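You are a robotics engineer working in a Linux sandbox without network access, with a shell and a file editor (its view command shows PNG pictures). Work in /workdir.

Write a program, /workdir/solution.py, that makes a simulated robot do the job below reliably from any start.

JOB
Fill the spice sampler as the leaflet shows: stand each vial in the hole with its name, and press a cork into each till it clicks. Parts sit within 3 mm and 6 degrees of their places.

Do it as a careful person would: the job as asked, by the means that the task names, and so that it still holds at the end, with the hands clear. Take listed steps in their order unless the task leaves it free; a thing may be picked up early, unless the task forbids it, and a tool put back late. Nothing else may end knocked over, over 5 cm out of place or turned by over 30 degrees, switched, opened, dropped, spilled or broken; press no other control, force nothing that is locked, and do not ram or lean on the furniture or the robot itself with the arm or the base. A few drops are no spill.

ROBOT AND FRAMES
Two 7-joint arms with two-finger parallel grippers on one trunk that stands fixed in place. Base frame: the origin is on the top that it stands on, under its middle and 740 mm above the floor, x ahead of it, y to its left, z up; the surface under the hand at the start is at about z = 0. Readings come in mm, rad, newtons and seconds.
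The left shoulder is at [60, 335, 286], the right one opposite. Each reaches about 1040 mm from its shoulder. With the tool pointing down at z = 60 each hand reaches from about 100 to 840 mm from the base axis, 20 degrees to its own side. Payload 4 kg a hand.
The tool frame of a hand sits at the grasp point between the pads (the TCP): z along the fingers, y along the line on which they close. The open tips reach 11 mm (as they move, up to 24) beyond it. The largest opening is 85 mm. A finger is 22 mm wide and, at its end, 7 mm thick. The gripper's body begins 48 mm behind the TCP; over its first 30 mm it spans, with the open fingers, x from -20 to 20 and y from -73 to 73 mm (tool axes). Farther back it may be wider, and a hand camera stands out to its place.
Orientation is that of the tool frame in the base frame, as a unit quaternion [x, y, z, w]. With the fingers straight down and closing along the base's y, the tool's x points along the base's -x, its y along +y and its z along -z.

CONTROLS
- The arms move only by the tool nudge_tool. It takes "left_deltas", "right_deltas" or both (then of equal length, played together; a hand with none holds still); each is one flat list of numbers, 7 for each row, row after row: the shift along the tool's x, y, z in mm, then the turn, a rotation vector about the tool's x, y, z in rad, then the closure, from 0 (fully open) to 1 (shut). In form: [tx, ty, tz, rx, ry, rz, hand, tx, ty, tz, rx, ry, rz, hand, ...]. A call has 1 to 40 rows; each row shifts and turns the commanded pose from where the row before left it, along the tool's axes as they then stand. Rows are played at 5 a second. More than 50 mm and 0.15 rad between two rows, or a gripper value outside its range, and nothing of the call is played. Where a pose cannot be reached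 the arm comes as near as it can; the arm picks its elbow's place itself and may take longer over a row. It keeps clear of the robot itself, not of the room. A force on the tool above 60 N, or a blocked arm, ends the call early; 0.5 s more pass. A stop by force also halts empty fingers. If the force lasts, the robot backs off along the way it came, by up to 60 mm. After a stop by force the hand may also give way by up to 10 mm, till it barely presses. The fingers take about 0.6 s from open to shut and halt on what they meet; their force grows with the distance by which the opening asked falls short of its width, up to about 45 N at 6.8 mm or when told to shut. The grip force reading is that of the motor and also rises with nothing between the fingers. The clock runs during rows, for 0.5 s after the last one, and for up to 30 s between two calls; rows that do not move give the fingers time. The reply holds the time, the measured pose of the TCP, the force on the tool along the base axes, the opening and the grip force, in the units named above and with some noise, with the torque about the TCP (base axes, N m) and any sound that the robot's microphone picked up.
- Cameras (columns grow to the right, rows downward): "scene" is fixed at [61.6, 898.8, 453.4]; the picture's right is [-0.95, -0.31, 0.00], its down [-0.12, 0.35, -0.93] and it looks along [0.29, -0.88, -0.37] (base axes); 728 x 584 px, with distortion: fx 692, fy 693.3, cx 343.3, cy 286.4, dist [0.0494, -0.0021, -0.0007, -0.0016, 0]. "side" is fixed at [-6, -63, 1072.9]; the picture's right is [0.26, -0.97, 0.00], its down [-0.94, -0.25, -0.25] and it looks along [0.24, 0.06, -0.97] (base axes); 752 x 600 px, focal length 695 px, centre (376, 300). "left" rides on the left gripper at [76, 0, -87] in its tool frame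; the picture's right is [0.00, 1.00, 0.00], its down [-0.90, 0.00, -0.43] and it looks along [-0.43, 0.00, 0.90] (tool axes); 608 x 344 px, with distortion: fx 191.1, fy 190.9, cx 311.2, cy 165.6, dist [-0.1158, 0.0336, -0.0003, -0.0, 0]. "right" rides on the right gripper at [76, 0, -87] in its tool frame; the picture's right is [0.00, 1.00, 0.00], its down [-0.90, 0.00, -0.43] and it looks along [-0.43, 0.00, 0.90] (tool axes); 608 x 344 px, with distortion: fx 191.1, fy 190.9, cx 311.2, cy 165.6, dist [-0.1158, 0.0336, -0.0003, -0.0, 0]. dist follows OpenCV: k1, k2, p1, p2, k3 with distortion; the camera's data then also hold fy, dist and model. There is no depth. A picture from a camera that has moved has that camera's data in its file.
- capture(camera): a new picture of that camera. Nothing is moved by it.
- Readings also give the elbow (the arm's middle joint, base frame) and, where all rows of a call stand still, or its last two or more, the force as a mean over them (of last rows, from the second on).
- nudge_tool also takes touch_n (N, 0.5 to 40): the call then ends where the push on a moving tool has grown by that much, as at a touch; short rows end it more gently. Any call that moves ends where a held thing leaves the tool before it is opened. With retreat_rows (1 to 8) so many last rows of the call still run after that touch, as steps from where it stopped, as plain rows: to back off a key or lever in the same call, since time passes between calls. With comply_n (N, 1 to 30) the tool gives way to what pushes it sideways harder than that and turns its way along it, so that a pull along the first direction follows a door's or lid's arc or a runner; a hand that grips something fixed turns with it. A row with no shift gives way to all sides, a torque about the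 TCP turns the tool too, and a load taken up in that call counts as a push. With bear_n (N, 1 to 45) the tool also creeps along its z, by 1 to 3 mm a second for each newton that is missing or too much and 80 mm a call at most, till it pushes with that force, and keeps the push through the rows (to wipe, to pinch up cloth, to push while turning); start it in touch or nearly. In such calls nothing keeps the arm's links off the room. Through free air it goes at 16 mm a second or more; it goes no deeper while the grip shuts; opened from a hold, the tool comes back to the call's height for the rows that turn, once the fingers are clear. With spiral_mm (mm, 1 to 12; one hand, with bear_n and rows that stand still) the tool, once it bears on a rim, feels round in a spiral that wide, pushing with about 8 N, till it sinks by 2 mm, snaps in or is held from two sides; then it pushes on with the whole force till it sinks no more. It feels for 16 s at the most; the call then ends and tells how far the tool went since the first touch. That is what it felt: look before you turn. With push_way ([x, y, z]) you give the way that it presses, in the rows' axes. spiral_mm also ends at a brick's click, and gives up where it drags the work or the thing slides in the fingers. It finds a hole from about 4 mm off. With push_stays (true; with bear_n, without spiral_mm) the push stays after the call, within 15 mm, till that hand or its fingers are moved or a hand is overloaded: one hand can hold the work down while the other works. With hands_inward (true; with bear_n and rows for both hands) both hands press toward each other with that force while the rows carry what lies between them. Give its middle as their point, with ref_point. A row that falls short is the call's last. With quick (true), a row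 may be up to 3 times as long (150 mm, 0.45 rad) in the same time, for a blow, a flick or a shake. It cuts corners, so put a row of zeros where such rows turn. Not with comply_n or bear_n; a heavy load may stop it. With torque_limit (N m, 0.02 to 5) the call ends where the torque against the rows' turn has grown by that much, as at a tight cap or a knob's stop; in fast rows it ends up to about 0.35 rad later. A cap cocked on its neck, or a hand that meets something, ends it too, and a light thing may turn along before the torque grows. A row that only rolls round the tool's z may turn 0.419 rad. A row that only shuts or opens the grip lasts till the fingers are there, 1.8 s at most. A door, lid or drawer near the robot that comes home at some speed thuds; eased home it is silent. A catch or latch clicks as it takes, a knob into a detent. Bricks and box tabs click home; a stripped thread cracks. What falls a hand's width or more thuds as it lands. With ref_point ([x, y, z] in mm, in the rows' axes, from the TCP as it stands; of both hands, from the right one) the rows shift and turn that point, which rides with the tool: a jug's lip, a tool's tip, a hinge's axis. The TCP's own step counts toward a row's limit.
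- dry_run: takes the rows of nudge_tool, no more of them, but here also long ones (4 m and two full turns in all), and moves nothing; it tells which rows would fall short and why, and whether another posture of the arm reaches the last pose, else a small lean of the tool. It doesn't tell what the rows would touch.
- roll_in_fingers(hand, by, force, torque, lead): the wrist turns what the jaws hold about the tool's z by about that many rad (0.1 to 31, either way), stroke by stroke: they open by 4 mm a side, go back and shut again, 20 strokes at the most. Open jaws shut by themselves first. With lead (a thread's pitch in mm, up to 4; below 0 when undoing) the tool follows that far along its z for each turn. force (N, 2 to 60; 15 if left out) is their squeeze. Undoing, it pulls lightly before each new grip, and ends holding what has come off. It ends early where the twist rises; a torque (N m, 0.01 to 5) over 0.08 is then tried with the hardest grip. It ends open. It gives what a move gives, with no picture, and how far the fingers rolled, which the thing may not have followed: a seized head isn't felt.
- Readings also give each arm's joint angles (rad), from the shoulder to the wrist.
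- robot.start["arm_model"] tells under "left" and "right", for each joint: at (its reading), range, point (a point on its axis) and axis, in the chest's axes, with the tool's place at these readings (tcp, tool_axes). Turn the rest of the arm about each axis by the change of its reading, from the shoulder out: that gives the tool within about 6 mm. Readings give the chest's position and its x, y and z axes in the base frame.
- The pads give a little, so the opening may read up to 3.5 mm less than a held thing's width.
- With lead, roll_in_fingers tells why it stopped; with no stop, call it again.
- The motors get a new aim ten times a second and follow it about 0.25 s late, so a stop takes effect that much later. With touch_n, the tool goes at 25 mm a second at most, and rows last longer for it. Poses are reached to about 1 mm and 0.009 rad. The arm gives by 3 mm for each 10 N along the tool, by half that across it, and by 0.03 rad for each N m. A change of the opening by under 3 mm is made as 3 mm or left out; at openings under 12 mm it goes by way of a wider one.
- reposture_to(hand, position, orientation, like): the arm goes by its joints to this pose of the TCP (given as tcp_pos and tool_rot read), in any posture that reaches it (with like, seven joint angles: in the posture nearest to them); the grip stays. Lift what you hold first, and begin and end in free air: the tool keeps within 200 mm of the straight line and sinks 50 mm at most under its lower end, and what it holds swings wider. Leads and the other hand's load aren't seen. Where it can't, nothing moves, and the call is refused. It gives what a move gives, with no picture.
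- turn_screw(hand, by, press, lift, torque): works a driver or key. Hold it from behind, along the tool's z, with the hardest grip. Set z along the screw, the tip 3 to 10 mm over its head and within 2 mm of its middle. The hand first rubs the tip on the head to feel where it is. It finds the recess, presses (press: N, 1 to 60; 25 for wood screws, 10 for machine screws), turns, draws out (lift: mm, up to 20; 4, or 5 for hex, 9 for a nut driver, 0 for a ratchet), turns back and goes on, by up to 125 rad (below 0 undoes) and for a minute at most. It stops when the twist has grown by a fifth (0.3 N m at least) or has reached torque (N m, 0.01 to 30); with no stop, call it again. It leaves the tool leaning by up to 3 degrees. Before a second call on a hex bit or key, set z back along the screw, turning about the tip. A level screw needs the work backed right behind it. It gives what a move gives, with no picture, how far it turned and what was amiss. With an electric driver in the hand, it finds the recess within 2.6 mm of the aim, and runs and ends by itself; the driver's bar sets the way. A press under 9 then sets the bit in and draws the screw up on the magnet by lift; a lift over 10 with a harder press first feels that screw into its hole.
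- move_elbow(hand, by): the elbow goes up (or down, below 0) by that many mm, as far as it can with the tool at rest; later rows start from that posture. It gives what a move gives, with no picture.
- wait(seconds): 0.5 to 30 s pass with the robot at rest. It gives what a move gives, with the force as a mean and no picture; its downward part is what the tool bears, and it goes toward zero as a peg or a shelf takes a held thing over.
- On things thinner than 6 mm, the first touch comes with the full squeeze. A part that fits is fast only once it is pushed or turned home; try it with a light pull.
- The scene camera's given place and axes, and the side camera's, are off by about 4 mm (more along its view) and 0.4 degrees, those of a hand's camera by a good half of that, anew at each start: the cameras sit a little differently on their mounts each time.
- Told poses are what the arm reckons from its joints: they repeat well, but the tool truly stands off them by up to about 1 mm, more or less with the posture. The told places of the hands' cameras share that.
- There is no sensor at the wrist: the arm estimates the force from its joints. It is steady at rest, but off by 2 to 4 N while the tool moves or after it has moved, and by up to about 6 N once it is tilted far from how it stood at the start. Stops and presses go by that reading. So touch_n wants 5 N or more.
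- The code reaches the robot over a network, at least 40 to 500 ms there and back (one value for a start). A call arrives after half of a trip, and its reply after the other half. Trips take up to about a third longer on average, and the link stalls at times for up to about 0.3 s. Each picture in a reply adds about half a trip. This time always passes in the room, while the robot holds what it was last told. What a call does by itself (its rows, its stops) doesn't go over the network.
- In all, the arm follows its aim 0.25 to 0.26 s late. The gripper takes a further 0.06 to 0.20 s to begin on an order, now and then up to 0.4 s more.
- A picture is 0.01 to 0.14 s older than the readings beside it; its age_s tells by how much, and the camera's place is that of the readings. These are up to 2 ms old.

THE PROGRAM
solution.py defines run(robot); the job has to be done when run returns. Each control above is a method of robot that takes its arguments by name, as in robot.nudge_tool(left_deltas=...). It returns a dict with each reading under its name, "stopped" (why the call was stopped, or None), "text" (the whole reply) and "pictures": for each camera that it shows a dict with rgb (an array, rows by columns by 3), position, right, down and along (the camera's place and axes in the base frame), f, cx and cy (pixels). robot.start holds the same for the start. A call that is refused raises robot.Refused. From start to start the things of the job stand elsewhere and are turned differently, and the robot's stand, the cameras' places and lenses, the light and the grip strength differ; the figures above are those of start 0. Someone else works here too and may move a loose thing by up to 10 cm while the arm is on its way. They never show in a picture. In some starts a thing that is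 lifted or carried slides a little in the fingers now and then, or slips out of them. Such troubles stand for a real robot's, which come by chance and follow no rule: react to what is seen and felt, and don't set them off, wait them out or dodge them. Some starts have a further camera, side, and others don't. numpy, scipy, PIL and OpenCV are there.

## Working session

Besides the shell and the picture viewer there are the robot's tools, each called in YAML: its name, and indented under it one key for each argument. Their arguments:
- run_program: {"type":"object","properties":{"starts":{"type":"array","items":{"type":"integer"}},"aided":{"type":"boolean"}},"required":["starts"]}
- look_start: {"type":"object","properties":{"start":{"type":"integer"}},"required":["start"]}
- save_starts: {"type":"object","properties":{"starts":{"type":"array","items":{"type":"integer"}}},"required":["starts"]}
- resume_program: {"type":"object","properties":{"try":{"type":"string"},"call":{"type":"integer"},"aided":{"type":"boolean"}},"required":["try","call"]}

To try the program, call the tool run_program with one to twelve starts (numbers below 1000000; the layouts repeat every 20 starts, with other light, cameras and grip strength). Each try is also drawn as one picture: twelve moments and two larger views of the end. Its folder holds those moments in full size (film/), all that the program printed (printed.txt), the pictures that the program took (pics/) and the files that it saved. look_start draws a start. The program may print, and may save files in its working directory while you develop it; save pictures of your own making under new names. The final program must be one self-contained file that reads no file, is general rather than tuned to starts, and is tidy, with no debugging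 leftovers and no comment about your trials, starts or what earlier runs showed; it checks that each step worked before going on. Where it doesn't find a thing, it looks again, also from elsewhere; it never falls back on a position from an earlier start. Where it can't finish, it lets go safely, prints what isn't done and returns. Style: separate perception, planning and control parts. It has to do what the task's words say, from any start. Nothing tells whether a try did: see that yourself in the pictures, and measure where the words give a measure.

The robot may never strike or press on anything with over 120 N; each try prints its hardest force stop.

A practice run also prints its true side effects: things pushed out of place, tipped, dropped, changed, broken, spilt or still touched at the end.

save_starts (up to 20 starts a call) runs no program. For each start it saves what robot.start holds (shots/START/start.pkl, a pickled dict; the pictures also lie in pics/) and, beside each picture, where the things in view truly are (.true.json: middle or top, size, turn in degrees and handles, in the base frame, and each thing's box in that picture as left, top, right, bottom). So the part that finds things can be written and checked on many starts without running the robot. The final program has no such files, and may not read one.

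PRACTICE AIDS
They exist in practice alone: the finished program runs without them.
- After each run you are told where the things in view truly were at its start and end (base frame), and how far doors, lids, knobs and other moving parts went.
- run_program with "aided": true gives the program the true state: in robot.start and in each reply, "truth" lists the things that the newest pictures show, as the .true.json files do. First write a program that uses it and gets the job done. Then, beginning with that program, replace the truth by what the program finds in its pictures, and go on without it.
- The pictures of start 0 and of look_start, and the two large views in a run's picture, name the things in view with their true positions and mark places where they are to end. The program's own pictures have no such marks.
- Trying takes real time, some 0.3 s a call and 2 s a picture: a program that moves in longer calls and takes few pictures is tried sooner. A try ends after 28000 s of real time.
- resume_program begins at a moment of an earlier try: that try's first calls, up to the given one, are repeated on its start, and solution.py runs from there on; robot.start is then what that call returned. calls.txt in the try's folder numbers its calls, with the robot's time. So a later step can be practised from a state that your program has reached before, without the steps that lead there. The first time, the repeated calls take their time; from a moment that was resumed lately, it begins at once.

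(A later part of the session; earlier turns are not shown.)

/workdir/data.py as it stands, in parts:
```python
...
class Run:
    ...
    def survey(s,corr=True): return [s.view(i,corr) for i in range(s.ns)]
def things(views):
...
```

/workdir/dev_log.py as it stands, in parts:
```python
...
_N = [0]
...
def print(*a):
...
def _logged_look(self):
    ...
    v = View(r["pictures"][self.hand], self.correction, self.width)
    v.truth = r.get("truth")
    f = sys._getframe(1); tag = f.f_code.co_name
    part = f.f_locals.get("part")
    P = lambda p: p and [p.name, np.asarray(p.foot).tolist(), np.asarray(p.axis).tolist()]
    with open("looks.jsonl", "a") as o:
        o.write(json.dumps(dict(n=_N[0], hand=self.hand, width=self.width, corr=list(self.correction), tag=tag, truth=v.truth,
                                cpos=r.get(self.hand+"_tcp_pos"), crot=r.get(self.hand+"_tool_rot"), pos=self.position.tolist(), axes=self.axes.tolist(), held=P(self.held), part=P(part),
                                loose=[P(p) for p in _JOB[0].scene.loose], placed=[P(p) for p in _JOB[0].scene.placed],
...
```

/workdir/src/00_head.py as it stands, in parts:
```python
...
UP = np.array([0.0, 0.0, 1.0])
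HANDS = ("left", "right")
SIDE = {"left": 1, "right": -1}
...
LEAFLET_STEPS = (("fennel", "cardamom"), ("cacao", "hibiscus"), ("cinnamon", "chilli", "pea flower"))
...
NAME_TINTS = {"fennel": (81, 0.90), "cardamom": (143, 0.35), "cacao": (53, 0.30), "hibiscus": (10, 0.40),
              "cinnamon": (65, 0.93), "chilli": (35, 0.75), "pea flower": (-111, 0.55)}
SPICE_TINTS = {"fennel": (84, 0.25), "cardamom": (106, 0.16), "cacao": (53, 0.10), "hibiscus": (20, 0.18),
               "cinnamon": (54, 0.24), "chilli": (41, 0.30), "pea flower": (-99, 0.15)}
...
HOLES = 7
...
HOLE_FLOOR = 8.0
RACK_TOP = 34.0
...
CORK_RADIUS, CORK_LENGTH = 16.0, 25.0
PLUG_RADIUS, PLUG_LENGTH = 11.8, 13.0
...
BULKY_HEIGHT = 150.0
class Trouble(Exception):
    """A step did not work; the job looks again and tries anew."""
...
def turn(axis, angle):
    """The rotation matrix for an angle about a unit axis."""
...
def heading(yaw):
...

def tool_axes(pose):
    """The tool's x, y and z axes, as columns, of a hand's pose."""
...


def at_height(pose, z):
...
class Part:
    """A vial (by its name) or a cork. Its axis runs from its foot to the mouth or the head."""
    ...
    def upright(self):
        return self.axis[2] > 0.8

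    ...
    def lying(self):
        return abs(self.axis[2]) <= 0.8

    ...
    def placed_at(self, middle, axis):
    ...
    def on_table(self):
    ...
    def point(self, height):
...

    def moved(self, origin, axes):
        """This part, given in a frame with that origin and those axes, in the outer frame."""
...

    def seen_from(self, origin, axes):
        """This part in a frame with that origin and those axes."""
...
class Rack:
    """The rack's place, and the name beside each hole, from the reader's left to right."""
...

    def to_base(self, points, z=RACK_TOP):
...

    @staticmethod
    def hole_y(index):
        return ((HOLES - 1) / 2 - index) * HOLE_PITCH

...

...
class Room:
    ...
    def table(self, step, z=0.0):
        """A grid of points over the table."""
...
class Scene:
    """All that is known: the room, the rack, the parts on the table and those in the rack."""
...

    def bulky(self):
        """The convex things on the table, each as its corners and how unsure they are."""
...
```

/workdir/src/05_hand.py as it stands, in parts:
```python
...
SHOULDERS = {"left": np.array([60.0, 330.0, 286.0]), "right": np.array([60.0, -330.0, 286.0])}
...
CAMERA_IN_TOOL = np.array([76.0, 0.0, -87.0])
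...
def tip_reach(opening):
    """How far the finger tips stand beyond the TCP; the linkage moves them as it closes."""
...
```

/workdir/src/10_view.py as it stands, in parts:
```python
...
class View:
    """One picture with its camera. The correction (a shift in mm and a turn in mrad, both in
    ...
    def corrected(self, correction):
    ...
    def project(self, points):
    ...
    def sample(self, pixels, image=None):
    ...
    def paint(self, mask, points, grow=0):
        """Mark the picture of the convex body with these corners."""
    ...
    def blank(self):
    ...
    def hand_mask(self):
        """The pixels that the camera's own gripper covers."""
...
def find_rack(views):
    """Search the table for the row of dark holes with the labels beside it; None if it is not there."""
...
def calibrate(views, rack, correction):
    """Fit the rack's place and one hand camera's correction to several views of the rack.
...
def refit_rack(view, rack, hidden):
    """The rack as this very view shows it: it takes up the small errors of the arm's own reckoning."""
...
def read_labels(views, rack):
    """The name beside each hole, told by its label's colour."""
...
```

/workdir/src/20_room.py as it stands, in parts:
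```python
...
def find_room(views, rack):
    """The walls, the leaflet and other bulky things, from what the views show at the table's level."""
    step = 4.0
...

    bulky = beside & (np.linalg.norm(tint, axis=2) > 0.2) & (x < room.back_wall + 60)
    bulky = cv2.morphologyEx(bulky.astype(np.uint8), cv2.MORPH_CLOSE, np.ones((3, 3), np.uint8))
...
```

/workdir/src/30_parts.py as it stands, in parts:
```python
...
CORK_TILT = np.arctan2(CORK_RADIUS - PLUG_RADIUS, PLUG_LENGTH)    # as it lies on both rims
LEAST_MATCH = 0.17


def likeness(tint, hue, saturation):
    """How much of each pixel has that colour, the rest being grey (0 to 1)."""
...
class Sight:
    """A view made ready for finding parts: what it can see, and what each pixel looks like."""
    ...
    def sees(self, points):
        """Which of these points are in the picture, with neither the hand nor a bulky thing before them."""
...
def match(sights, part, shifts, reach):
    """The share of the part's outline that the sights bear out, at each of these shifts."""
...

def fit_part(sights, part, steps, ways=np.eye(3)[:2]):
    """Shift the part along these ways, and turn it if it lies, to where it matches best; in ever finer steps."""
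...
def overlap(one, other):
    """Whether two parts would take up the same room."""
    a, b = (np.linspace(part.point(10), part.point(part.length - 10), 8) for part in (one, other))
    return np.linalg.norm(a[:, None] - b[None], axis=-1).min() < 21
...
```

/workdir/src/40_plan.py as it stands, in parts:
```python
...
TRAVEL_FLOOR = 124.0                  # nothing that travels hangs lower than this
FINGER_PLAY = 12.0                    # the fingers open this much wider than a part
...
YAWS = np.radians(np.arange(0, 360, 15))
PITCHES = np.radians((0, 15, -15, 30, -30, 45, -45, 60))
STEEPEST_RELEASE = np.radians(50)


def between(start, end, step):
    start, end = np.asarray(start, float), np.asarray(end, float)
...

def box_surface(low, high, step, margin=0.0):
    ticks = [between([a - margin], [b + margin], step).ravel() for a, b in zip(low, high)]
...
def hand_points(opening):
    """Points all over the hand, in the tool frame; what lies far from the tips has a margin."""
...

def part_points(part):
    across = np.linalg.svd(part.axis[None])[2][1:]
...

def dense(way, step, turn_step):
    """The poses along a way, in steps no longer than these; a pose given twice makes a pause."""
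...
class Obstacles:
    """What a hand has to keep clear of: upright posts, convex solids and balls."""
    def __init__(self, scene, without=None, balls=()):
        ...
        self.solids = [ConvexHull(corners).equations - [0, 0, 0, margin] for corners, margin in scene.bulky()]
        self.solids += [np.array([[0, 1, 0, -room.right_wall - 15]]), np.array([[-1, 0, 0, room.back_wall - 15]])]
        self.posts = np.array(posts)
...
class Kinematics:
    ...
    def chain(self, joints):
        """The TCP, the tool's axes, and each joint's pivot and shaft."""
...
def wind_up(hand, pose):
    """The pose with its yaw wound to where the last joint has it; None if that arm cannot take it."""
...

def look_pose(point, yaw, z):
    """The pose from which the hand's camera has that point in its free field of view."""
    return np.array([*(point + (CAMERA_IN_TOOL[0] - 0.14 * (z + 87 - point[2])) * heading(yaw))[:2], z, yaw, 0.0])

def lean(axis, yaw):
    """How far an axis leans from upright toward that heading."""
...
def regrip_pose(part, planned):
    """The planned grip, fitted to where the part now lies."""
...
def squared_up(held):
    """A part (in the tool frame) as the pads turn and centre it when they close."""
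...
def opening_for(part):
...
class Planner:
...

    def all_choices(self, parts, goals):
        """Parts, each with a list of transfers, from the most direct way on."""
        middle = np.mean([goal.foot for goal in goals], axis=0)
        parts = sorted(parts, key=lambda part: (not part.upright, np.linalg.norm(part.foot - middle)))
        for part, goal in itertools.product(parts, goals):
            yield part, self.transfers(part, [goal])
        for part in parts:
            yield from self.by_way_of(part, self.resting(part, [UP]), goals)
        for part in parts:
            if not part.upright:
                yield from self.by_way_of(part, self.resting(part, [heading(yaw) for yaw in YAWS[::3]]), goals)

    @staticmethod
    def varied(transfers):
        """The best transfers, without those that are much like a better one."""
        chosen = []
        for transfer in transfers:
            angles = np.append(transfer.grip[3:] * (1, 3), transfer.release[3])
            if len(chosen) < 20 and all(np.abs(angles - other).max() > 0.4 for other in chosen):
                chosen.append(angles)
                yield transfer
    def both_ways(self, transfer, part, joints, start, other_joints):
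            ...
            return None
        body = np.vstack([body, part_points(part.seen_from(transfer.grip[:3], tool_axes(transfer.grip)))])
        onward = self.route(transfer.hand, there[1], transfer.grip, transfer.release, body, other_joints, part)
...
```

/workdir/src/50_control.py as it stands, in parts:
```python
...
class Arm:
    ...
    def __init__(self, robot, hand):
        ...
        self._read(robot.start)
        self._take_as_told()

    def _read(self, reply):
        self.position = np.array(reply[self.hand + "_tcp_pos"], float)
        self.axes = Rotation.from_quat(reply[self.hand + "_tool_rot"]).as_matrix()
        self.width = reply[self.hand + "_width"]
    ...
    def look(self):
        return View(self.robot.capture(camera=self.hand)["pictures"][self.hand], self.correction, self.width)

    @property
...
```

View /workdir/v/a.png

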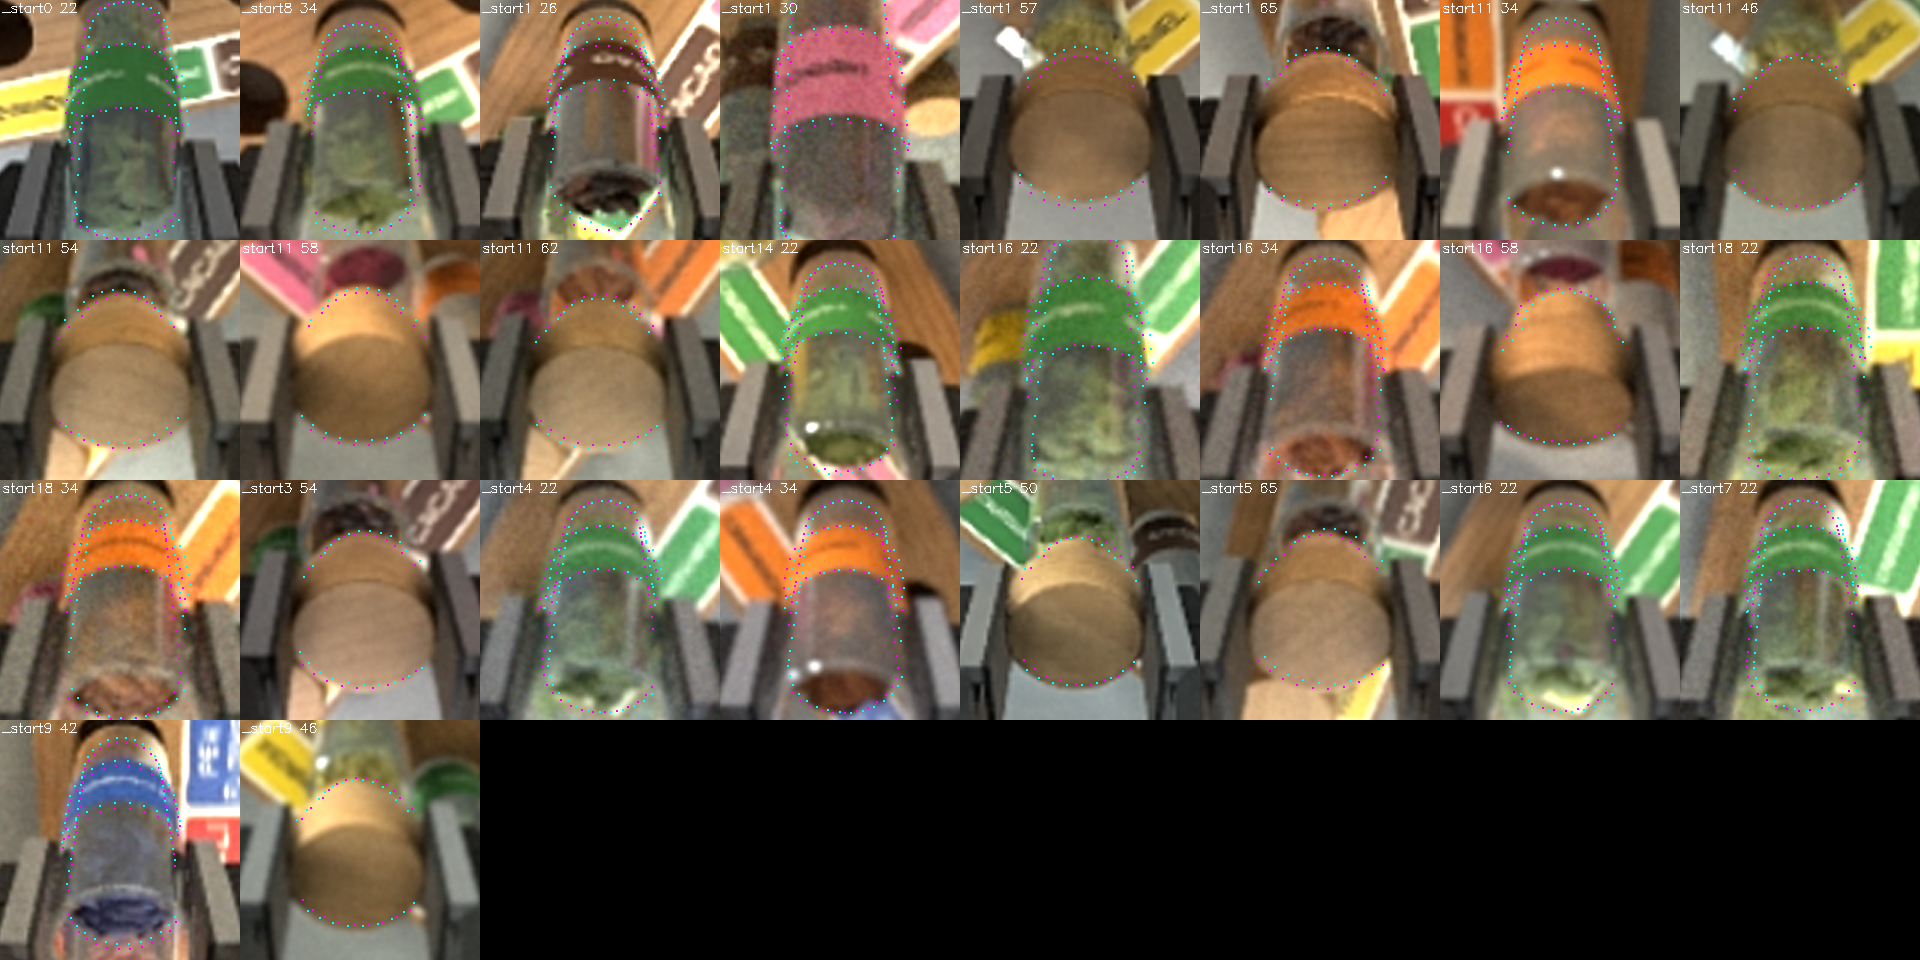

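```bash
cd /workdir; export OMP_NUM_THREADS=1; python3 - <<'E'
p='/workdir/src/30_parts.py'; s=open(p).read()
a=s.index('def fit_part(')
s=s[:a]+'''def fit_part(sights, part, steps):
    """Shift the part, and swing it if it lies, to where it matches best; in ever finer steps."""
    ticks = np.array(list(itertools.product(range(-2, 3), range(-2, 3), [0])))
    for step in steps:
        tried = [part]
        if part.lying and step < 4:
            tried += [part.placed_at(part.middle, turn(UP, way * 0.06 * step) @ part.axis) for way in (-1, 1)]
        found = []
        for one in tried:
            scores = match(sights, one, step * ticks, 0.8 * step)
            found.append(replace(one, foot=one.foot + step * ticks[scores.argmax()], score=scores.max()))
        part = max(found, key=lambda one: one.score)
    return part


def sights_of(point, sights):
    """The few sights that show a place best."""
    near = point + np.vstack([np.eye(3), -np.eye(3)[:2]]) * 12
    showing = [sight for sight in sights if sight.sees(near).sum() > 1]
    return sorted(showing, key=lambda sight: np.linalg.norm(sight.view.position - point))[:6]


def resting_at(name, spot, lying):
    """A part at that spot of the table in all ways that it can stand, or else lie or lean."""
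    axes = [UP, -UP]
    if lying:
        tilts = (0.0, CORK_TILT) if name == "cork" else np.radians((0, 20, 40, 60))
        axes = [np.cos(tilt) * heading(yaw) + np.sin(tilt) * UP for tilt in tilts for yaw in np.arange(12) * np.pi / 6]
    return [Part(name, spot, UP).placed_at(spot, axis).on_table() for axis in axes]


def belief(part):
    """A part's match, with credit for the ways in which parts mostly rest."""
    return part.score * (1.15 if part.upright else 1.05 if abs(part.axis[2]) < 0.1 else 1.0)


def best_fit(sights, parts):
    """Of these guesses at one part, the one that fits the sights best, fitted."""
    sights = sights_of(parts[0].middle, sights)
    if not sights:
        return replace(parts[0], score=0.0)
    for steps, kept in (((4,), 8), ((3, 2), 3), ((1, 0.5, 0.25), 1)):
        parts = sorted((fit_part(sights, part, steps) for part in parts), key=belief)[-kept:]
    return parts[0]


def likely_spots(sights, scene, z, counts):
    """For each name, up to so many spots at that height where the sights agree on its colours."""
    grid = scene.room.table(4.0, z)
    votes, weight = {name: np.zeros(grid.shape[:2]) for name in counts}, np.full(grid.shape[:2], 0.05)
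    for sight in sights:
        view, bulky = sight.view, sight.view.blank()
        for corners, _ in scene.bulky():
            view.paint(bulky, corners, grow=1)
        pixels = view.project(grid)
        nearness = (250 / np.linalg.norm(grid - view.position, axis=-1)) ** 4
        share = sight.sees(grid) * (view.sample(pixels, bulky) == 0) * nearness
        weight += share
        for name in counts:
            image = sight.image("cork" if name == "cork" else "band", name)
            if name != "cork":
                image = np.maximum(image, 0.6 * likeness(sight.tint, *SPICE_TINTS[name]))
            votes[name] += share * view.sample(pixels, image)
    for name, count in counts.items():
        vote = cv2.GaussianBlur(votes[name] / weight, (0, 0), 2.0)
        peaks = (vote == cv2.dilate(vote, np.ones((7, 7)))) & (vote > 0.1)
        for index in np.argsort(-vote[peaks])[:count]:
            yield name, grid[peaks][index]


def overlap(one, other):
    """Whether two parts would take up the same room."""
    a, b = (np.linspace(part.point(10), part.point(part.length - 10), 8) for part in (one, other))
    return np.linalg.norm(a[:, None] - b[None], axis=-1).min() < 19


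def is_credible(part):
    return part.score > LEAST_MATCH[part.is_cork]


def part_guesses(sights, scene):
    """Fitted parts at all likely places: standing on the table, in the rack's holes, and lying."""
    guesses = [best_fit(sights, resting_at(name, spot, lying=False))
               for name, spot in likely_spots(sights, scene, 45.0, dict.fromkeys(NAME_TINTS, 6))]
    for hole in range(HOLES):
        near = sights_of(scene.goal("vial", hole).middle, sights)
        guesses += [fit_part(near, scene.goal(name, hole), (0.5,)) for name in NAME_TINTS if near]
    unsure = set(NAME_TINTS) - {part.name for part in guesses if part.score > SURE_MATCH}
    for name, spot in likely_spots(sights, scene, 18.0, {"cork": 2 * HOLES, **dict.fromkeys(unsure, 4)}):
        standing = resting_at(name, spot, lying=False) if name == "cork" else []
        guesses.append(best_fit(sights, standing + resting_at(name, spot, lying=True)))
    return [part for part in guesses if part.middle[1] < scene.room.left_edge - 10]


def find_parts(views, scene):
    """Bring the scene's parts up to date. One that was put in the rack is taken to be there
    unless it is plainly seen elsewhere."""
    guesses = filter(is_credible, part_guesses([Sight(view, scene) for view in views], scene))
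    known = [replace(part, score=1.0 if part.is_cork else SURE_MATCH) for part in scene.placed]
    parts = []
    for part in sorted([*guesses, *known], key=belief, reverse=True):
        wanted = sum(other.name == part.name for other in parts) < (HOLES if part.is_cork else 1)
        if wanted and not any(overlap(part, other) and not {part, other} <= set(known) for other in parts
                              if other.is_cork == part.is_cork or not scene.is_placed(other)):
            parts.append(part)
    scene.placed = [part for part in parts if scene.is_placed(part)]
    scene.loose = [part for part in parts if not scene.is_placed(part)]


def refit_part(views, part, scene, any_way=False):
    """The part as these views show it, near where it was thought to be; None if it is not there."""
    sights = [Sight(view, scene) for view in views]
    seen = best_fit(sights, [part])
    if part.bottom < HOLE_FLOOR / 2:
        guesses = resting_at(part.name, seen.middle, lying=False)
        if part.is_cork or any_way:
            guesses += resting_at(part.name, seen.middle, lying=True)
        other = best_fit(sights, guesses)
        if belief(other) > belief(seen) * (1.0 if any_way else 1.25):
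            seen = other
    return seen if seen.score > 0.6 * LEAST_MATCH[part.is_cork] else None


def covered(view, parts):
    """The pixels that the hand or one of these parts covers."""
    mask = view.hand_mask().astype(np.uint8)
    for part in parts:
        view.paint(mask, part_points(part), grow=2)
    return mask.astype(bool)
'''
s=s.replace("LEAST_MATCH = 0.17\n","LEAST_MATCH = {True: 0.28, False: 0.2}                            # for a cork, for a vial\nSURE_MATCH = 0.33\n")
s=s.replace('''        if wanted and not any(overlap(part, other) and not {part, other} <= set(known) for other in parts
                              if other.is_cork == part.is_cork or not scene.is_placed(other)):
''','''        if wanted and not any(overlap(part, other) for other in parts):
''')
s=s.replace('''    """Whether two parts would take up the same room."""
''','''    """Whether two parts would take up the same room; a cork in a vial's mouth does not."""
    if one.is_cork != other.is_cork and max(one.bottom, other.bottom) > RACK_TOP:
        return False
''')
open(p,'w').write(s)

p='/workdir/src/00_head.py'; s=open(p).read()
s=s.replace("return self.axis[2] > 0.8","return self.axis[2] > 0.97").replace("return abs(self.axis[2]) <= 0.8","return abs(self.axis[2]) <= 0.97")
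s=s.replace('''    def bulky(self):''','''    def holes_for(self, name):
        return range(HOLES) if name == "cork" else [self.rack.names.index(name)]

    def is_at(self, part, hole):
        return np.linalg.norm(part.foot - self.goal(part.name, hole).foot) < 5

    def is_placed(self, part):
        return any(self.is_at(part, hole) for hole in self.holes_for(part.name))

    def empty_holes(self, name):
        """The holes that still lack a part of that name."""
        return [hole for hole in self.holes_for(name)
                if not any(part.name == name and self.is_at(part, hole) for part in self.placed)]

    def bulky(self):''')
open(p,'w').write(s)

p='/workdir/src/20_room.py'; s=open(p).read()
a=s.index('    bulky = beside &')
s=s[:a]+'''    coloured = beside & (np.linalg.norm(tint, axis=2) > 0.15) & (np.abs(x - room.back_wall + 70) < 70)
    count, labels = cv2.connectedComponents(cv2.dilate(coloured.astype(np.uint8), np.ones((3, 3), np.uint8)))
    for label in range(1, count):
        cells = grid[(labels == label) & coloured]
        low, high = cells.min(axis=0), cells.max(axis=0)
        if len(cells) * step ** 2 > 2200 and high[0] > room.back_wall - 30:
            low[1] = room.right_wall if low[1] < room.right_wall + 150 else low[1]
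            room.boxes += ((low, np.array([room.back_wall, high[1], BULKY_HEIGHT])),)
    return room
'''
s=s.replace('"""The walls, the leaflet and other bulky things, from what the views show at the table\'s level."""','"""The walls, the leaflet and the tins along the back wall, from what the views show at the table\'s level."""')
open(p,'w').write(s)

p='/workdir/src/40_plan.py'; s=open(p).read()
s=s.replace("self.solids += [np.array([[0, 1, 0, -room.right_wall - 15]]), np.array([[-1, 0, 0, room.back_wall - 15]])]","self.solids += [np.array([[0, 1, 0, -room.right_wall - 25]]), np.array([[-1, 0, 0, room.back_wall - 20]])]")
a=s.index('    def all_choices'); b=s.index('    @staticmethod\n    def varied')
s=s[:a]+'''    def all_choices(self, parts, goals):
        """Parts, each with a list of transfers, from the most direct way on: to a goal, onto the
        foot at a free spot, onto the side at one, and last a neighbour out of the way."""
        middle = np.mean([goal.foot for goal in goals], axis=0)
        parts = sorted(parts, key=lambda part: (not part.upright, np.linalg.norm(part.foot - middle)))
        for part, goal in itertools.product(parts, goals):
            if part.upright:
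                yield part, self.transfers(part, [goal])
        for part in parts:
            yield from self.by_way_of(part, self.resting(part, [UP]), goals)
        for part in parts:
            if not part.upright:
                yield from self.by_way_of(part, self.resting(part, LEVEL_AXES), goals)
        for part in parts:
            others = {other: np.linalg.norm(other.middle - part.middle) for other in self.scene.loose if other is not part}
            for other in sorted(others, key=others.get):
                if others[other] < 110:
                    yield other, self.transfers(other, self.resting(other, LEVEL_AXES if other.lying else [other.axis]))

'''+s[b:]
s=s.replace("STEEPEST_RELEASE =","LEVEL_AXES = [heading(yaw) for yaw in YAWS[::3]]\nSTEEPEST_RELEASE =")
# part_points is needed by perception as well
a=s.index('def between('); b=s.index('def box_surface'); between=s[a:b]; s=s[:a]+s[b:]
a=s.index('def part_points('); b=s.index('def dense('); s=s[:a]+s[b:]
s=s.replace('part_points(part.seen_from(transfer.grip[:3], tool_axes(transfer.grip)))','part.seen_from(transfer.grip[:3], tool_axes(transfer.grip)).surface()')
open(p,'w').write(s)
p='/workdir/src/00_head.py'; s=open(p).read()
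s=s.replace('def tool_axes(',between+'def tool_axes(')
s=s.replace('''    def moved(self''','''    def surface(self):
        """Points all round the part."""
        angles = np.arange(8) * np.pi / 4
        ring = self.radius * np.column_stack([np.cos(angles), np.sin(angles)]) @ np.linalg.svd(self.axis[None])[2][1:]
        return np.vstack([point + ring for point in between(self.foot, self.point(self.length), 20)])

    def moved(self''')
open(p,'w').write(s)
p='/workdir/src/30_parts.py'; s=open(p).read(); s=s.replace('part_points(part)','part.surface()'); open(p,'w').write(s)

p='/workdir/src/50_control.py'; s=open(p).read()
s=s.replace('''        self._take_as_told()

    def _read''','''        self._take_as_told()
        camera = View(robot.start["pictures"][hand])
        self.mount = (camera.told_position - self.position) @ self.axes, camera.told_axes @ self.axes

    def _read''')
s=s.replace('''        return View(self.robot.capture(camera=self.hand)["pictures"][self.hand], self.correction, self.width)
''','''        """Take a picture, and take the tool's pose from it, so that the two agree."""
        view = View(self.robot.capture(camera=self.hand)["pictures"][self.hand], self.correction, self.width)
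        self.axes = view.told_axes.T @ self.mount[1]
        self.position = view.told_position - self.axes @ self.mount[0]
        return view
''')
open(p,'w').write(s)
E
cat > src/60_job.py <<'E'


# ======================================================================================
# The job
# ======================================================================================

SURVEY_HEIGHT, CLOSE_HEIGHT, PARK_HEIGHT = 220.0, 150.0, 340.0
SURVEY_ROWS = (310.0, 220.0, 390.0)
PRESS_FORCES = (30.0, 45.0)
MOST_TRIES = 12


class Job:
    def __init__(self, robot):
        self.robot = robot
        self.arms = {hand: Arm(robot, hand) for hand in HANDS}
        self.scene = Scene()
        self.planner = Planner(robot.start, self.scene)
        self.clicked = set()

    # ---- Getting about ---------------------------------------------------------------

    def other(self, arm):
        return self.arms[HANDS[arm.hand == "left"]]

    def way_to(self, arm, goal):
        """The corners of a free way to that pose, the last one straight under the one before; or None."""
        goal = wind_up(arm.hand, goal)
        body = hand_points(round(arm.width))
        if arm.held:
            body = np.vstack([body, arm.held.surface()])
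        found = goal is not None and self.planner.route(
            arm.hand, arm.joints, arm.pose, goal, body, self.other(arm).joints)
        return found[0][1:] if found and arm.can_go(found[0]) else None

    def travel(self, arm, goal):
        """Go to a pose in free air; tell whether there was a way."""
        way = self.way_to(arm, goal)
        if way:
            arm.go(way)
        return bool(way)

    def rise(self, arm):
        """Go straight up till the hand, and what it holds, is above all parts."""
        body = arm.held.surface() if arm.held else hand_points(round(arm.width))
        lowest = arm.position[2] + (body @ arm.axes[2]).min()
        if lowest < TRAVEL_FLOOR - 2:
            arm.go([at_height(arm.pose, arm.pose[2] + TRAVEL_FLOOR - lowest)])

    def park_pose(self, arm):
        y = 480.0 if arm.hand == "left" else max(self.scene.room.right_wall + 115, -480.0)
        return wind_up(arm.hand, np.array([420.0, y, PARK_HEIGHT, SIDE[arm.hand] * np.pi / 2, 0.0]))

    def park(self, arm):
        """Put an arm where it is out of the other one's way."""
        pose = self.park_pose(arm)
        if np.linalg.norm((arm.pose - pose)[:3]) > 20 and not self.travel(arm, pose):
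            self.reset_posture(arm)

    def reset_posture(self, arm):
        """Lift an arm above the leaflet and park it with its elbow on top."""
        arm.go([at_height(arm.pose, max(arm.pose[2], PARK_HEIGHT))])
        pose = self.park_pose(arm)
        arm.reset_posture(pose, self.planner.posture(arm.hand, pose))

    # ---- Looking ---------------------------------------------------------------------

    def views_from(self, arm, poses):
        self.park(self.other(arm))
        return [arm.look() for pose in poses if self.travel(arm, pose)]

    def survey_row(self, hand, x):
        """Poses along the table from which that hand's camera sees its half of it."""
        last = self.scene.room.right_wall + 125
        row = between([40], [last], 150) if hand == "right" else between([-40], [560], 150)
        return [np.array([x, y, SURVEY_HEIGHT, SIDE[hand] * np.pi / 2, 0.0]) for y in row.ravel()]

    def sweep(self, x):
        """Pictures of the whole table, by hand."""
        views = {}
        for hand in reversed(HANDS):
            arm, row = self.arms[hand], self.survey_row(hand, x)
            backward = abs(arm.pose[1] - row[-1][1]) < abs(arm.pose[1] - row[0][1])
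            views[hand] = self.views_from(arm, row[::-1] if backward else row)
        return views

    def get_bearings(self):
        """Find the rack, the room and the parts, and learn how the two cameras sit."""
        scene, views = self.scene, {hand: [] for hand in HANDS}
        for arm in self.arms.values():
            self.reset_posture(arm)
        for x in SURVEY_ROWS:
            for hand, more in self.sweep(x).items():
                views[hand] += more
            scene.rack = find_rack(views["left"] + views["right"])
            if scene.rack:
                break
        else:
            raise Trouble("the rack was not found")
        scene.room = find_room(views["left"] + views["right"], scene.rack)
        racks = []
        for hand, arm in self.arms.items():
            spots = zip(scene.rack.to_base([(-15, -90), (-15, 90), (-15, 0)]), (0.3, 1.0, 1.35))
            poses = [look_pose(spot, SIDE[hand] * np.pi * turns, CLOSE_HEIGHT) for spot, turns in spots]
            if hand == "right":
                poses.append(self.survey_row(hand, SURVEY_ROWS[-1])[-1])
            views[hand] += self.views_from(arm, poses)
            rack, arm.correction, share = calibrate(views[hand], scene.rack, arm.correction)
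            if share < 0.2:
                raise Trouble(f"the {hand} camera does not show the rack clearly")
            views[hand] = [view.corrected(arm.correction) for view in views[hand]]
            racks.append((rack.x, rack.y, rack.yaw))
        views = views["left"] + views["right"]
        scene.rack = Rack(*np.mean(racks, axis=0))
        scene.rack.names = read_labels(views, scene.rack)
        scene.room = find_room(views, scene.rack)
        self.take_stock(views)

    def look_round(self, x):
        views = self.sweep(x)
        self.take_stock(views["left"] + views["right"])

    def take_stock(self, views):
        find_parts(views, self.scene)
        for part in list(self.scene.loose):
            if not part.upright or part.score < SURE_MATCH:
                self.inspect(part)

    def inspect(self, part):
        """Look at a part from several sides to see how it lies; forget it if it is not there."""
        views = []
        for arm in sorted(self.arms.values(), key=lambda arm: np.linalg.norm(SHOULDERS[arm.hand] - part.middle)):
            for yaw in SIDE[arm.hand] * np.array([1.0, 2.4, 3.8, 5.2, 1.7, 3.1, 4.5]):
                pose = look_pose(part.middle, yaw, CLOSE_HEIGHT, slant=0.45)
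                if len(views) < 3 and wind_up(arm.hand, pose) is not None:
                    views += self.views_from(arm, [pose])
        if views:
            seen = refit_part(views, part, self.scene, any_way=True)
            self.scene.loose.remove(part)
            if seen and is_credible(seen):
                self.scene.loose.append(seen)

    def check_place(self, arm, part):
        """Look at a part from where the hand is and put its place right; tell by how much it was off."""
        seen = refit_part([arm.look()], part, self.scene)
        if seen is None:
            raise Trouble(f"the {part.name} is not where it was")
        miss = np.linalg.norm(seen.middle - part.middle) + 30 * np.linalg.norm(seen.axis - part.axis)
        part.foot, part.axis = seen.foot, seen.axis
        return miss

    # ---- Handling a part -------------------------------------------------------------

    def first_possible(self, transfers, part):
        """The first of these transfers that the arms can carry out from where they are, and the way to it."""
        for hand in dict.fromkeys(transfer.hand for transfer in transfers):
            arm = self.arms[hand]
            self.park(self.other(arm))
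            arm.open_to(opening_for(part))
            for transfer in self.planner.varied([transfer for transfer in transfers if transfer.hand == hand]):
                ways = self.planner.both_ways(transfer, part, arm.joints, arm.pose, self.other(arm).joints)
                if ways and arm.can_go(ways[0] + ways[1]):
                    return transfer, ways[0][1:]
        return None

    def pick(self, arm, part, transfer, way):
        """Take the part. Returns False, having not touched it, where it lies otherwise than planned."""
        arm.go(way[:-1])
        if self.check_place(arm, part) > (9 if part.lying else 6):
            return False
        grip = regrip_pose(part, transfer.grip)
        arm.go([at_height(grip, arm.pose[2])])
        if arm.feel_to(grip, 5) and arm.position[2] > grip[2] + 3:
            raise Trouble(f"the fingers met something on their way to the {part.name}")
        if self.check_place(arm, part) > (12 if part.lying else 5):
            self.rise(arm)
            return False
        held = squared_up(part.seen_from(arm.position, arm.axes))
        arm.shut()
        if abs(arm.width - 2 * part.radius) > 3.5:
            raise Trouble(f"the fingers did not get hold of the {part.name}")
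        arm.held = held
        self.scene.loose.remove(part)
        self.rise(arm)
        return True

    def carry(self, arm, targets, yaw):
        """Bring the held part above one of the targets. Returns it and the pose that puts the part there."""
        obstacles = Obstacles(self.scene)
        for target in targets:
            poses = self.planner.releases(arm.hand, arm.held, target, obstacles)
            for _, pose in sorted(poses, key=lambda entry: entry[0] + 5 * abs(entry[1][3] - yaw))[:8]:
                way = self.way_to(arm, pose)
                if way:
                    arm.go(way[:-1])
                    return target, pose
        raise Trouble(f"there is no way to carry the {arm.held.name} there")

    def let_go(self, arm):
        arm.open_to(opening_for(arm.held))
        self.rise(arm)

    def lower_onto_table(self, arm, target, pose):
        if not arm.feel_to(at_height(pose, pose[2] + 14), 5):
            arm.feel_to(at_height(pose, pose[2] - 6), 2)
        self.let_go(arm)
        self.scene.loose.append(target)

    def lower_into_rack(self, arm, hole):
        """Put the held vial into its hole, or the held cork into the vial there."""
        goal = self.scene.goal(arm.held.name, hole)
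        floor, depth = goal.foot[2], PLUG_LENGTH if goal.is_cork else RACK_TOP - HOLE_FLOOR
        clicks = arm.clicks
        for _ in range(3):
            if arm.feel_to(at_height(arm.pose, arm.pose[2] + floor + depth + 12 - arm.load.foot[2]), 5):
                arm.go([at_height(arm.pose, arm.pose[2] + 12)])
            view = arm.look()
            hidden = covered(view, self.scene.loose + self.scene.placed + [arm.load])
            aim = refit_rack(view, self.scene.rack, hidden).hole(hole, floor)
            home = arm.pose + np.append(aim - arm.load.foot, (0, 0))
            if not arm.feel_to(at_height(home, home[2] + depth + 5), 4):
                arm.feel_to(at_height(home, home[2] - 8), 2)
            if arm.load.foot[2] > floor + depth / 2:
                arm.press(12, spiral_mm=4)
            if arm.load.foot[2] < floor + depth / 2:
                self.scene.placed.append(goal)
                if goal.is_cork and arm.clicks > clicks:
                    self.clicked.add(hole)
                return self.let_go(arm)
            arm.shift(30)
        raise Trouble(f"the {goal.name} does not go in")

    def move_one(self, name):
        """Move a part of that name to a hole that lacks it, or else a step nearer to that."""
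        for arm in self.arms.values():
            if self.planner.is_cramped(arm.hand, arm.joints):
                self.reset_posture(arm)
        holes = {self.scene.goal(name, hole): hole for hole in self.scene.empty_holes(name)}
        parts = [part for part in self.scene.loose if part.name == name]
        for part, transfers in self.planner.all_choices(parts, list(holes)):
            found = self.first_possible(transfers, part)
            if found:
                transfer, way = found
                arm = self.arms[transfer.hand]
                if self.pick(arm, part, transfer, way):
                    target, pose = self.carry(arm, [transfer.target], transfer.release[3])
                    if target in holes:
                        self.lower_into_rack(arm, holes[target])
                    else:
                        self.lower_onto_table(arm, target, pose)
                        self.inspect(target)
                return
        for arm in self.arms.values():
            self.reset_posture(arm)
        raise Trouble(f"there is no way to take the {name}" if parts else f"the {name} is not to be seen")

    def press_cork(self, hole):
        """Press the cork that sits in that vial with the shut finger tips, till it clicks."""
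        top = self.scene.goal("cork", hole).point(CORK_LENGTH + tip_reach(0))
        for arm in sorted(self.arms.values(), key=lambda arm: np.linalg.norm(arm.position - top)):
            poses = [np.array([*(top + 16 * UP), yaw, 0.0]) for yaw in np.append(arm.pose[3], YAWS)]
            rated = self.planner.rated(arm.hand, poses, hand_points(0), Obstacles(self.scene))
            if rated:
                self.park(self.other(arm))
            for _, pose in sorted(rated, key=lambda entry: abs(entry[1][3] - arm.pose[3]))[:6]:
                if self.travel(arm, pose):
                    return self.bear_on_cork(arm, hole, top)
        raise Trouble("there is no way to press the cork")

    def bear_on_cork(self, arm, hole, top):
        arm.shut()
        clicks = arm.clicks
        if not arm.feel_to(at_height(arm.pose, top[2] - 6), 2):
            self.scene.placed = [part for part in self.scene.placed if not self.scene.is_at(part, hole) or not part.is_cork]
            raise Trouble("the cork does not sit in the vial")
        for force in PRESS_FORCES:
            if arm.clicks == clicks:
                arm.press(force)
        if arm.clicks == clicks:
            arm.shift(-3)
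        arm.shift(45)
        if arm.clicks == clicks:
            raise Trouble("the cork did not click")
        self.clicked.add(hole)

    def free_hands(self):
        """Set down what a hand still holds, and lift both hands."""
        for arm in self.arms.values():
            if arm.held:
                self.rise(arm)
                stops = self.planner.resting(arm.load, [UP] if arm.load.axis[2] > 0.3 else LEVEL_AXES)
                self.lower_onto_table(arm, *self.carry(arm, stops, arm.pose[3]))
            elif 10 < arm.width < 2 * CORK_RADIUS + 4:
                arm.open_to(arm.width + FINGER_PLAY)
            self.rise(arm)

    # ---- The steps -------------------------------------------------------------------

    def next_step(self):
        """What is to be done next, by the leaflet; None when all is done."""
        for name in itertools.chain(*LEAFLET_STEPS):
            if self.scene.empty_holes(name):
                return lambda: self.move_one(name)
        unpressed = set(range(HOLES)) - set(self.scene.empty_holes("cork")) - self.clicked
        if unpressed:
            return lambda: self.press_cork(min(unpressed))
        if self.scene.empty_holes("cork"):
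            return lambda: self.move_one("cork")
        return None

    def do(self):
        """Take the steps; after any trouble, and once more at the end, look at everything anew."""
        self.get_bearings()
        rows = itertools.cycle(SURVEY_ROWS)
        tries, progress, unsure, just_looked = 0, 0, False, False
        while tries < MOST_TRIES:
            try:
                if unsure:
                    self.free_hands()
                    self.look_round(next(rows))
                unsure, just_looked = False, unsure
                step = self.next_step()
                if step:
                    step()
                elif just_looked:
                    return
                else:
                    unsure = True
            except (Trouble, self.robot.Refused) as trouble:
                print(f"Looking again: {trouble}.")
                unsure = True
            done = len(self.scene.placed) + len(self.clicked)
            tries, progress = (0 if done > progress else tries + 1), max(done, progress)
        raise Trouble("a step failed again and again")

    def left_undone(self):
        """What is not done, in words."""
        named = self.scene.rack and self.scene.rack.names
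        vials = [name for name in NAME_TINTS if not named or self.scene.empty_holes(name)]
        return f"vials not in their holes: {', '.join(vials) or 'none'}; corks not clicked: {HOLES - len(self.clicked)}"

    def stand_clear(self):
        """Let go of what a hand holds, on whatever is under it if there is no better place, and park both arms."""
        try:
            self.free_hands()
        except (Trouble, self.robot.Refused):
            for arm in self.arms.values():
                if arm.held:
                    arm.feel_to(at_height(arm.pose, arm.pose[2] - arm.load.bottom - 6), 3)
                    self.let_go(arm)
        for arm in self.arms.values():
            self.park(arm)


def run(robot):
    job = Job(robot)
    try:
        job.do()
        print("The sampler is filled and corked.")
    except (Trouble, robot.Refused) as trouble:
        print(f"Not finished, since {trouble}. Left to do: {job.left_undone()}.")
    try:
        job.stand_clear()
    except (Trouble, robot.Refused) as trouble:
        print(f"The arms are not parked, since {trouble}.")
E
python3 - <<'E'
p='/workdir/src/40_plan.py'; s=open(p).read()
s=s.replace('''def look_pose(point, yaw, z):
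    """The pose from which the hand's camera has that point in its free field of view."""
    return np.array([*(point + (CAMERA_IN_TOOL[0] - 0.14 * (z + 87 - point[2])) * heading(yaw))[:2], z, yaw, 0.0])''','''def look_pose(point, yaw, z, slant=0.14):
    """The pose from which the hand's camera sees that point at that slant (run by drop)."""
    ahead = CAMERA_IN_TOOL[0] - slant * (z - CAMERA_IN_TOOL[2] - point[2])
    return np.array([*(point + ahead * heading(yaw))[:2], z, yaw, 0.0])''')
open(p,'w').write(s)
s=open('/workdir/dev_log.py').read()
s=s.replace('''    v.truth = r.get("truth")
''','''    v.truth = r.get("truth")
    self.axes = v.told_axes.T @ self.mount[1]
    self.position = v.told_position - self.axes @ self.mount[0]
''').replace('''cpos=r.get(self.hand+"_tcp_pos"), crot=r.get(self.hand+"_tool_rot"), ''','')
s+='''
_rp0 = refit_part
def refit_part(views, part, scene, any_way=False):
    p = _rp0(views, part, scene, any_way)
    print("REFIT", f"n{_N[0]-1}", part.name, len(views), "from", part.middle, np.round(part.axis, 2).tolist(), "to", p and (p.middle, np.round(p.axis, 2).tolist(), round(float(p.score), 2)))
    return p
_fp0 = find_parts
def find_parts(views, scene):
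    _fp0(views, scene)
    for k, ps in (("LOOSE", scene.loose), ("PLACED", scene.placed)):
        print(k, [(p.name, p.middle.round().tolist(), round(float(p.axis[2]), 2), round(float(p.score), 2)) for p in ps])
'''
open('/workdir/dev_log.py','w').write(s)
E
sh build.sh; cat > t_find.py <<'E'
from viz import *
import sys,glob,time
def kind(p): return 'up' if p.upright else 'ly' if p.lying else 'inv'
def tkind(t): return 'up' if t['tilt']<10 else 'inv' if t['tilt']>170 else 'ly'
def sets(r):
    yield 'survey',r.survey()
    i=r.ns
    while i<len(r.L):
        k=i
        while k<len(r.L) and r.L[k]['tag'] in('views_from','<listcomp>') and abs(r.L[k]['pos'][2]-220)<3: k+=1
        if k-i>=7: yield f'sweep{i}',[r.view(j) for j in range(i,k)]
        i=k+1
_pg=S.part_guesses
def pg(s,sc):
    global G; G=_pg(s,sc); return G
S.part_guesses=pg
if __name__=='__main__':
  for d in sys.argv[1:]:
    r=Run(d); room=S.find_room(r.survey(),r.rack); c=[t['centre'] for t in things(r.survey()) if t['name'].startswith('lemon')][0]
    print(d[5:],'wall %.0f back %.0f left %.0f'%(room.right_wall-(c[1]-185),room.back_wall-(c[0]+63),room.left_edge-(c[1]-185+1215)),[(np.r_[a[:2]-c[:2],b[:2]-c[:2]]).tolist() for a,b in room.boxes])
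    for tag,vs in sets(r):
        sc=S.Scene(room,r.rack); t0=time.time(); S.find_parts(vs,sc); dt=time.time()-t0; C=sc.loose+sc.placed
        T=[t for t in things(vs) if 'vial' in t['name'] and t['foot_top_z'][0]<30]; good=[]; msg=[]
        for t in T:
            n=tpart(t).name; near=[c for c in C if c.name==n and np.linalg.norm((c.middle-t['centre'])[:2])<16]
            if not near: msg.append(f'MISSING {n} {t["centre"]} {tkind(t)}'); continue
            c=near[0]; good.append(c); e=np.linalg.norm((c.middle-t['centre'])[:2])
            if kind(c)!=tkind(t) or e>4 or c.score<.3: msg.append(f'{n} {tkind(t)}->{kind(c)} z{c.foot[2]:.0f} e{e:.0f} s{c.score:.2f}')
        msg+=[f'GHOST {c.name} {c.middle.round()} {c.score:.2f}' for c in C if c not in good]
        junk=sorted([c for c in G if not any(S.overlap(c,g) for g in good)],key=lambda c:-c.score)[:1]
        print('  ',tag,len(T),'%.0fs'%dt,'junk',[(c.name,kind(c),c.middle.round().tolist(),round(float(c.score),2)) for c in junk],'; '.join(msg),flush=True)
E
(python3 t_find.py runs/009_* runs/007_* > a.txt 2>&1 &) ; python3 t_find.py runs/008_*; sleep 5; cat a.txt
```

```text
008_start1 wall -9 back 5 left -4 [[-44.0, -194.0, 68.0, 50.0]]
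   survey 14 8s junk [('cork', 'ly', [228.0, 658.0, 16.0], 0.2)] 
   sweep42 14 8s junk [('cardamom', 'ly', [402.0, 702.0, 29.0], 0.24)] MISSING fennel [286.0, 254.0, 52.0] up; MISSING cardamom [285.0, 206.0, 52.0] up; MISSING cacao [284.0, 158.0, 52.0] up; MISSING hibiscus [285.0, 111.0, 52.0] up; MISSING cinnamon [285.0, 62.0, 52.0] up; chilli up->up z8 e1 s0.23; GHOST cardamom [402. 702.  29.] 0.24; GHOST fennel [185. 704.  29.] 0.22
008_start11 wall 5 back 7 left -6 [[-50.0, -180.0, 70.0, 40.0]]
   survey 14 8s junk [('pea flower', 'inv', [-14.0, 22.0, 44.0], 0.18)] 
008_start14 wall -15 back 3 left -6 [[-46.0, -200.0, 66.0, 44.0]]
   survey 14 7s junk [('cork', 'ly', [473.0, 553.0, 15.0], 0.23)] 
008_start16 wall 5 back 3 left -6 [[-46.0, -180.0, 66.0, 44.0]]
   survey 14 7s junk [('cork', 'ly', [442.0, 553.0, 15.0], 0.25)] 
008_start18 wall 3 back 5 left -8 [[-48.0, -182.0, 68.0, 42.0]]
   survey 14 8s junk [('cork', 'ly', [451.0, 600.0, 15.0], 0.21)] 
008_start2 wall 3 back 7 left -8 [[-46.0, -182.0, 70.0, 42.0]]
   survey 14 8s junk [('cork', 'ly', [357.0, 89.0, 15.0], 0.26)] 
   sweep49 13 6s junk [('cork', 'ly', [523.0, 600.0, 15.0], 0.21)] MISSING fennel [335.0, 154.0, 52.0] up; MISSING cardamom [336.0, 106.0, 52.0] up; MISSING cacao [335.0, 58.0, 52.0] up; MISSING hibiscus [336.0, 10.0, 52.0] up; MISSING cinnamon [335.0, -37.0, 52.0] up; MISSING chilli [335.0, -86.0, 52.0] up; MISSING pea flower [336.0, -133.0, 52.0] up
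008_start3 wall 5 back -1 left -10 [[-46.0, -180.0, 62.0, 44.0]]
   survey 14 9s junk [('cacao', 'up', [335.0, 57.0, 52.0], 0.17)] 
   sweep57 11 7s junk [('cork', 'ly', [352.0, 130.0, 16.0], 0.28)] MISSING fennel [335.0, 105.0, 52.0] up; MISSING cardamom [335.0, 56.0, 52.0] up; MISSING cacao [335.0, 8.0, 52.0] up; MISSING hibiscus [335.0, -40.0, 52.0] up; MISSING cinnamon [335.0, -89.0, 52.0] up; MISSING chilli [335.0, -135.0, 52.0] up; MISSING pea flower [335.0, -184.0, 52.0] up; GHOST cork [352. 130.  16.] 0.28
008_start4 wall -21 back 7 left -8 [[-46.0, -206.0, 70.0, 42.0]]
   survey 14 12s junk [('cardamom', 'inv', [340.0, 226.0, 44.0], 0.25)] 
008_start5 wall 7 back 5 left -8 [[-48.0, -178.0, 68.0, 38.0]]
   survey 14 8s junk [('cardamom', 'up', [312.0, 246.0, 44.0], 0.17)] 
   sweep53 12 5s junk [('pea flower', 'up', [285.0, -235.0, 52.0], 0.13)] MISSING fennel [285.0, 54.0, 52.0] up; MISSING cardamom [285.0, 6.0, 52.0] up; MISSING cacao [284.0, -42.0, 52.0] up; MISSING hibiscus [286.0, -90.0, 52.0] up; MISSING cinnamon [285.0, -137.0, 52.0] up; chilli up->up z8 e1 s0.24; MISSING pea flower [286.0, -234.0, 52.0] up
008_start6 wall 5 back 5 left -6 [[-48.0, -180.0, 68.0, 44.0]]
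   survey 14 11s junk [('cacao', 'up', [284.0, 11.0, 52.0], 0.15)] cardamom up->up z0 e1 s0.28
008_start7 wall 1 back -1 left -6 [[-46.0, -184.0, 62.0, 44.0]]
   survey 14 8s junk [('cork', 'ly', [429.0, 553.0, 15.0], 0.16)] 
008_start9 wall 5 back 7 left -6 [[-46.0, -180.0, 70.0, 40.0]]
   survey 14 8s junk [('cacao', 'up', [334.0, -87.0, 52.0], 0.15)] 
009_start10 wall -15 back 7 left -6 [[-46.0, -200.0, 70.0, 40.0]]
   survey 14 8s junk [('cacao', 'up', [335.0, -40.0, 52.0], 0.15)] 
   sweep45 14 8s junk [('cinnamon', 'up', [333.0, -135.0, 52.0], 0.18)] cork ly->up z0 e1 s0.52; cork ly->up z0 e3 s0.57
009_start12 wall -25 back 3 left -8 [[-46.0, -210.0, 66.0, 38.0]]
   survey 14 8s junk [('cacao', 'up', [337.0, -138.0, 52.0], 0.13)] 
   sweep45 14 6s junk [('cinnamon', 'up', [463.0, -355.0, 44.0], 0.19)] cork inv->up z0 e5 s0.58; cork inv->up z0 e3 s0.62; cork ly->up z0 e4 s0.52; cork ly->up z0 e1 s0.37; cork ly->ly z11 e5 s0.39; MISSING cork [465.0, -351.0, 15.0] ly
009_start13 wall -11 back 1 left -6 [[-48.0, -196.0, 64.0, 40.0]]
   survey 14 7s junk [('cacao', 'up', [284.0, 59.0, 52.0], 0.15)] 
   sweep45 14 11s junk [('cinnamon', 'up', [284.0, 155.0, 52.0], 0.21)] cork inv->up z0 e4 s0.54; cork ly->up z0 e2 s0.51
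009_start15 wall 3 back 3 left -12 [[-46.0, -182.0, 66.0, 42.0]]
   survey 14 10s junk [('cacao', 'inv', [317.0, -539.0, 44.0], 0.17)] 
   sweep45 14 11s junk [('cinnamon', 'up', [236.0, -234.0, 52.0], 0.16)] cinnamon up->up z0 e1 s0.26; cork inv->up z0 e3 s0.61
009_start17 wall 1 back 7 left -6 [[-46.0, -184.0, 70.0, 44.0]]
   survey 14 10s junk [('cork', 'ly', [196.0, 553.0, 15.0], 0.21)] cardamom up->up z0 e2 s0.22
   sweep45 14 6s junk [('cinnamon', 'up', [334.0, -135.0, 52.0], 0.19)] cardamom ly->ly z15 e2 s0.28; cork ly->up z0 e0 s0.36; cork ly->up z0 e3 s0.47; cork ly->up z0 e3 s0.51
009_start19 wall 1 back 1 left -10 [[-48.0, -184.0, 64.0, 44.0]]
   survey 14 8s junk [('cacao', 'up', [294.0, 429.0, 44.0], 0.22)] 
   sweep44 14 8s junk [('cinnamon', 'up', [283.0, 59.0, 52.0], 0.18)] cork ly->up z0 e3 s0.48; cork ly->up z0 e2 s0.55; MISSING cork [598.0, -519.0, 16.0] ly; cork ly->up z0 e3 s0.53
007_start0 wall 1 back -1 left -10 [[-46.0, -184.0, 62.0, 44.0]]
   survey 14 7s junk [('cacao', 'up', [333.0, 11.0, 52.0], 0.15)] 
   sweep55 11 26s junk [('cork', 'ly', [100.0, 644.0, 15.0], 0.25)] MISSING fennel [334.0, 12.0, 52.0] up; MISSING cardamom [335.0, 156.0, 52.0] up; MISSING cacao [335.0, 203.0, 52.0] up; MISSING hibiscus [334.0, 60.0, 52.0] up; MISSING cinnamon [335.0, 108.0, 52.0] up; MISSING chilli [335.0, -37.0, 52.0] up; MISSING pea flower [334.0, -84.0, 52.0] up
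```

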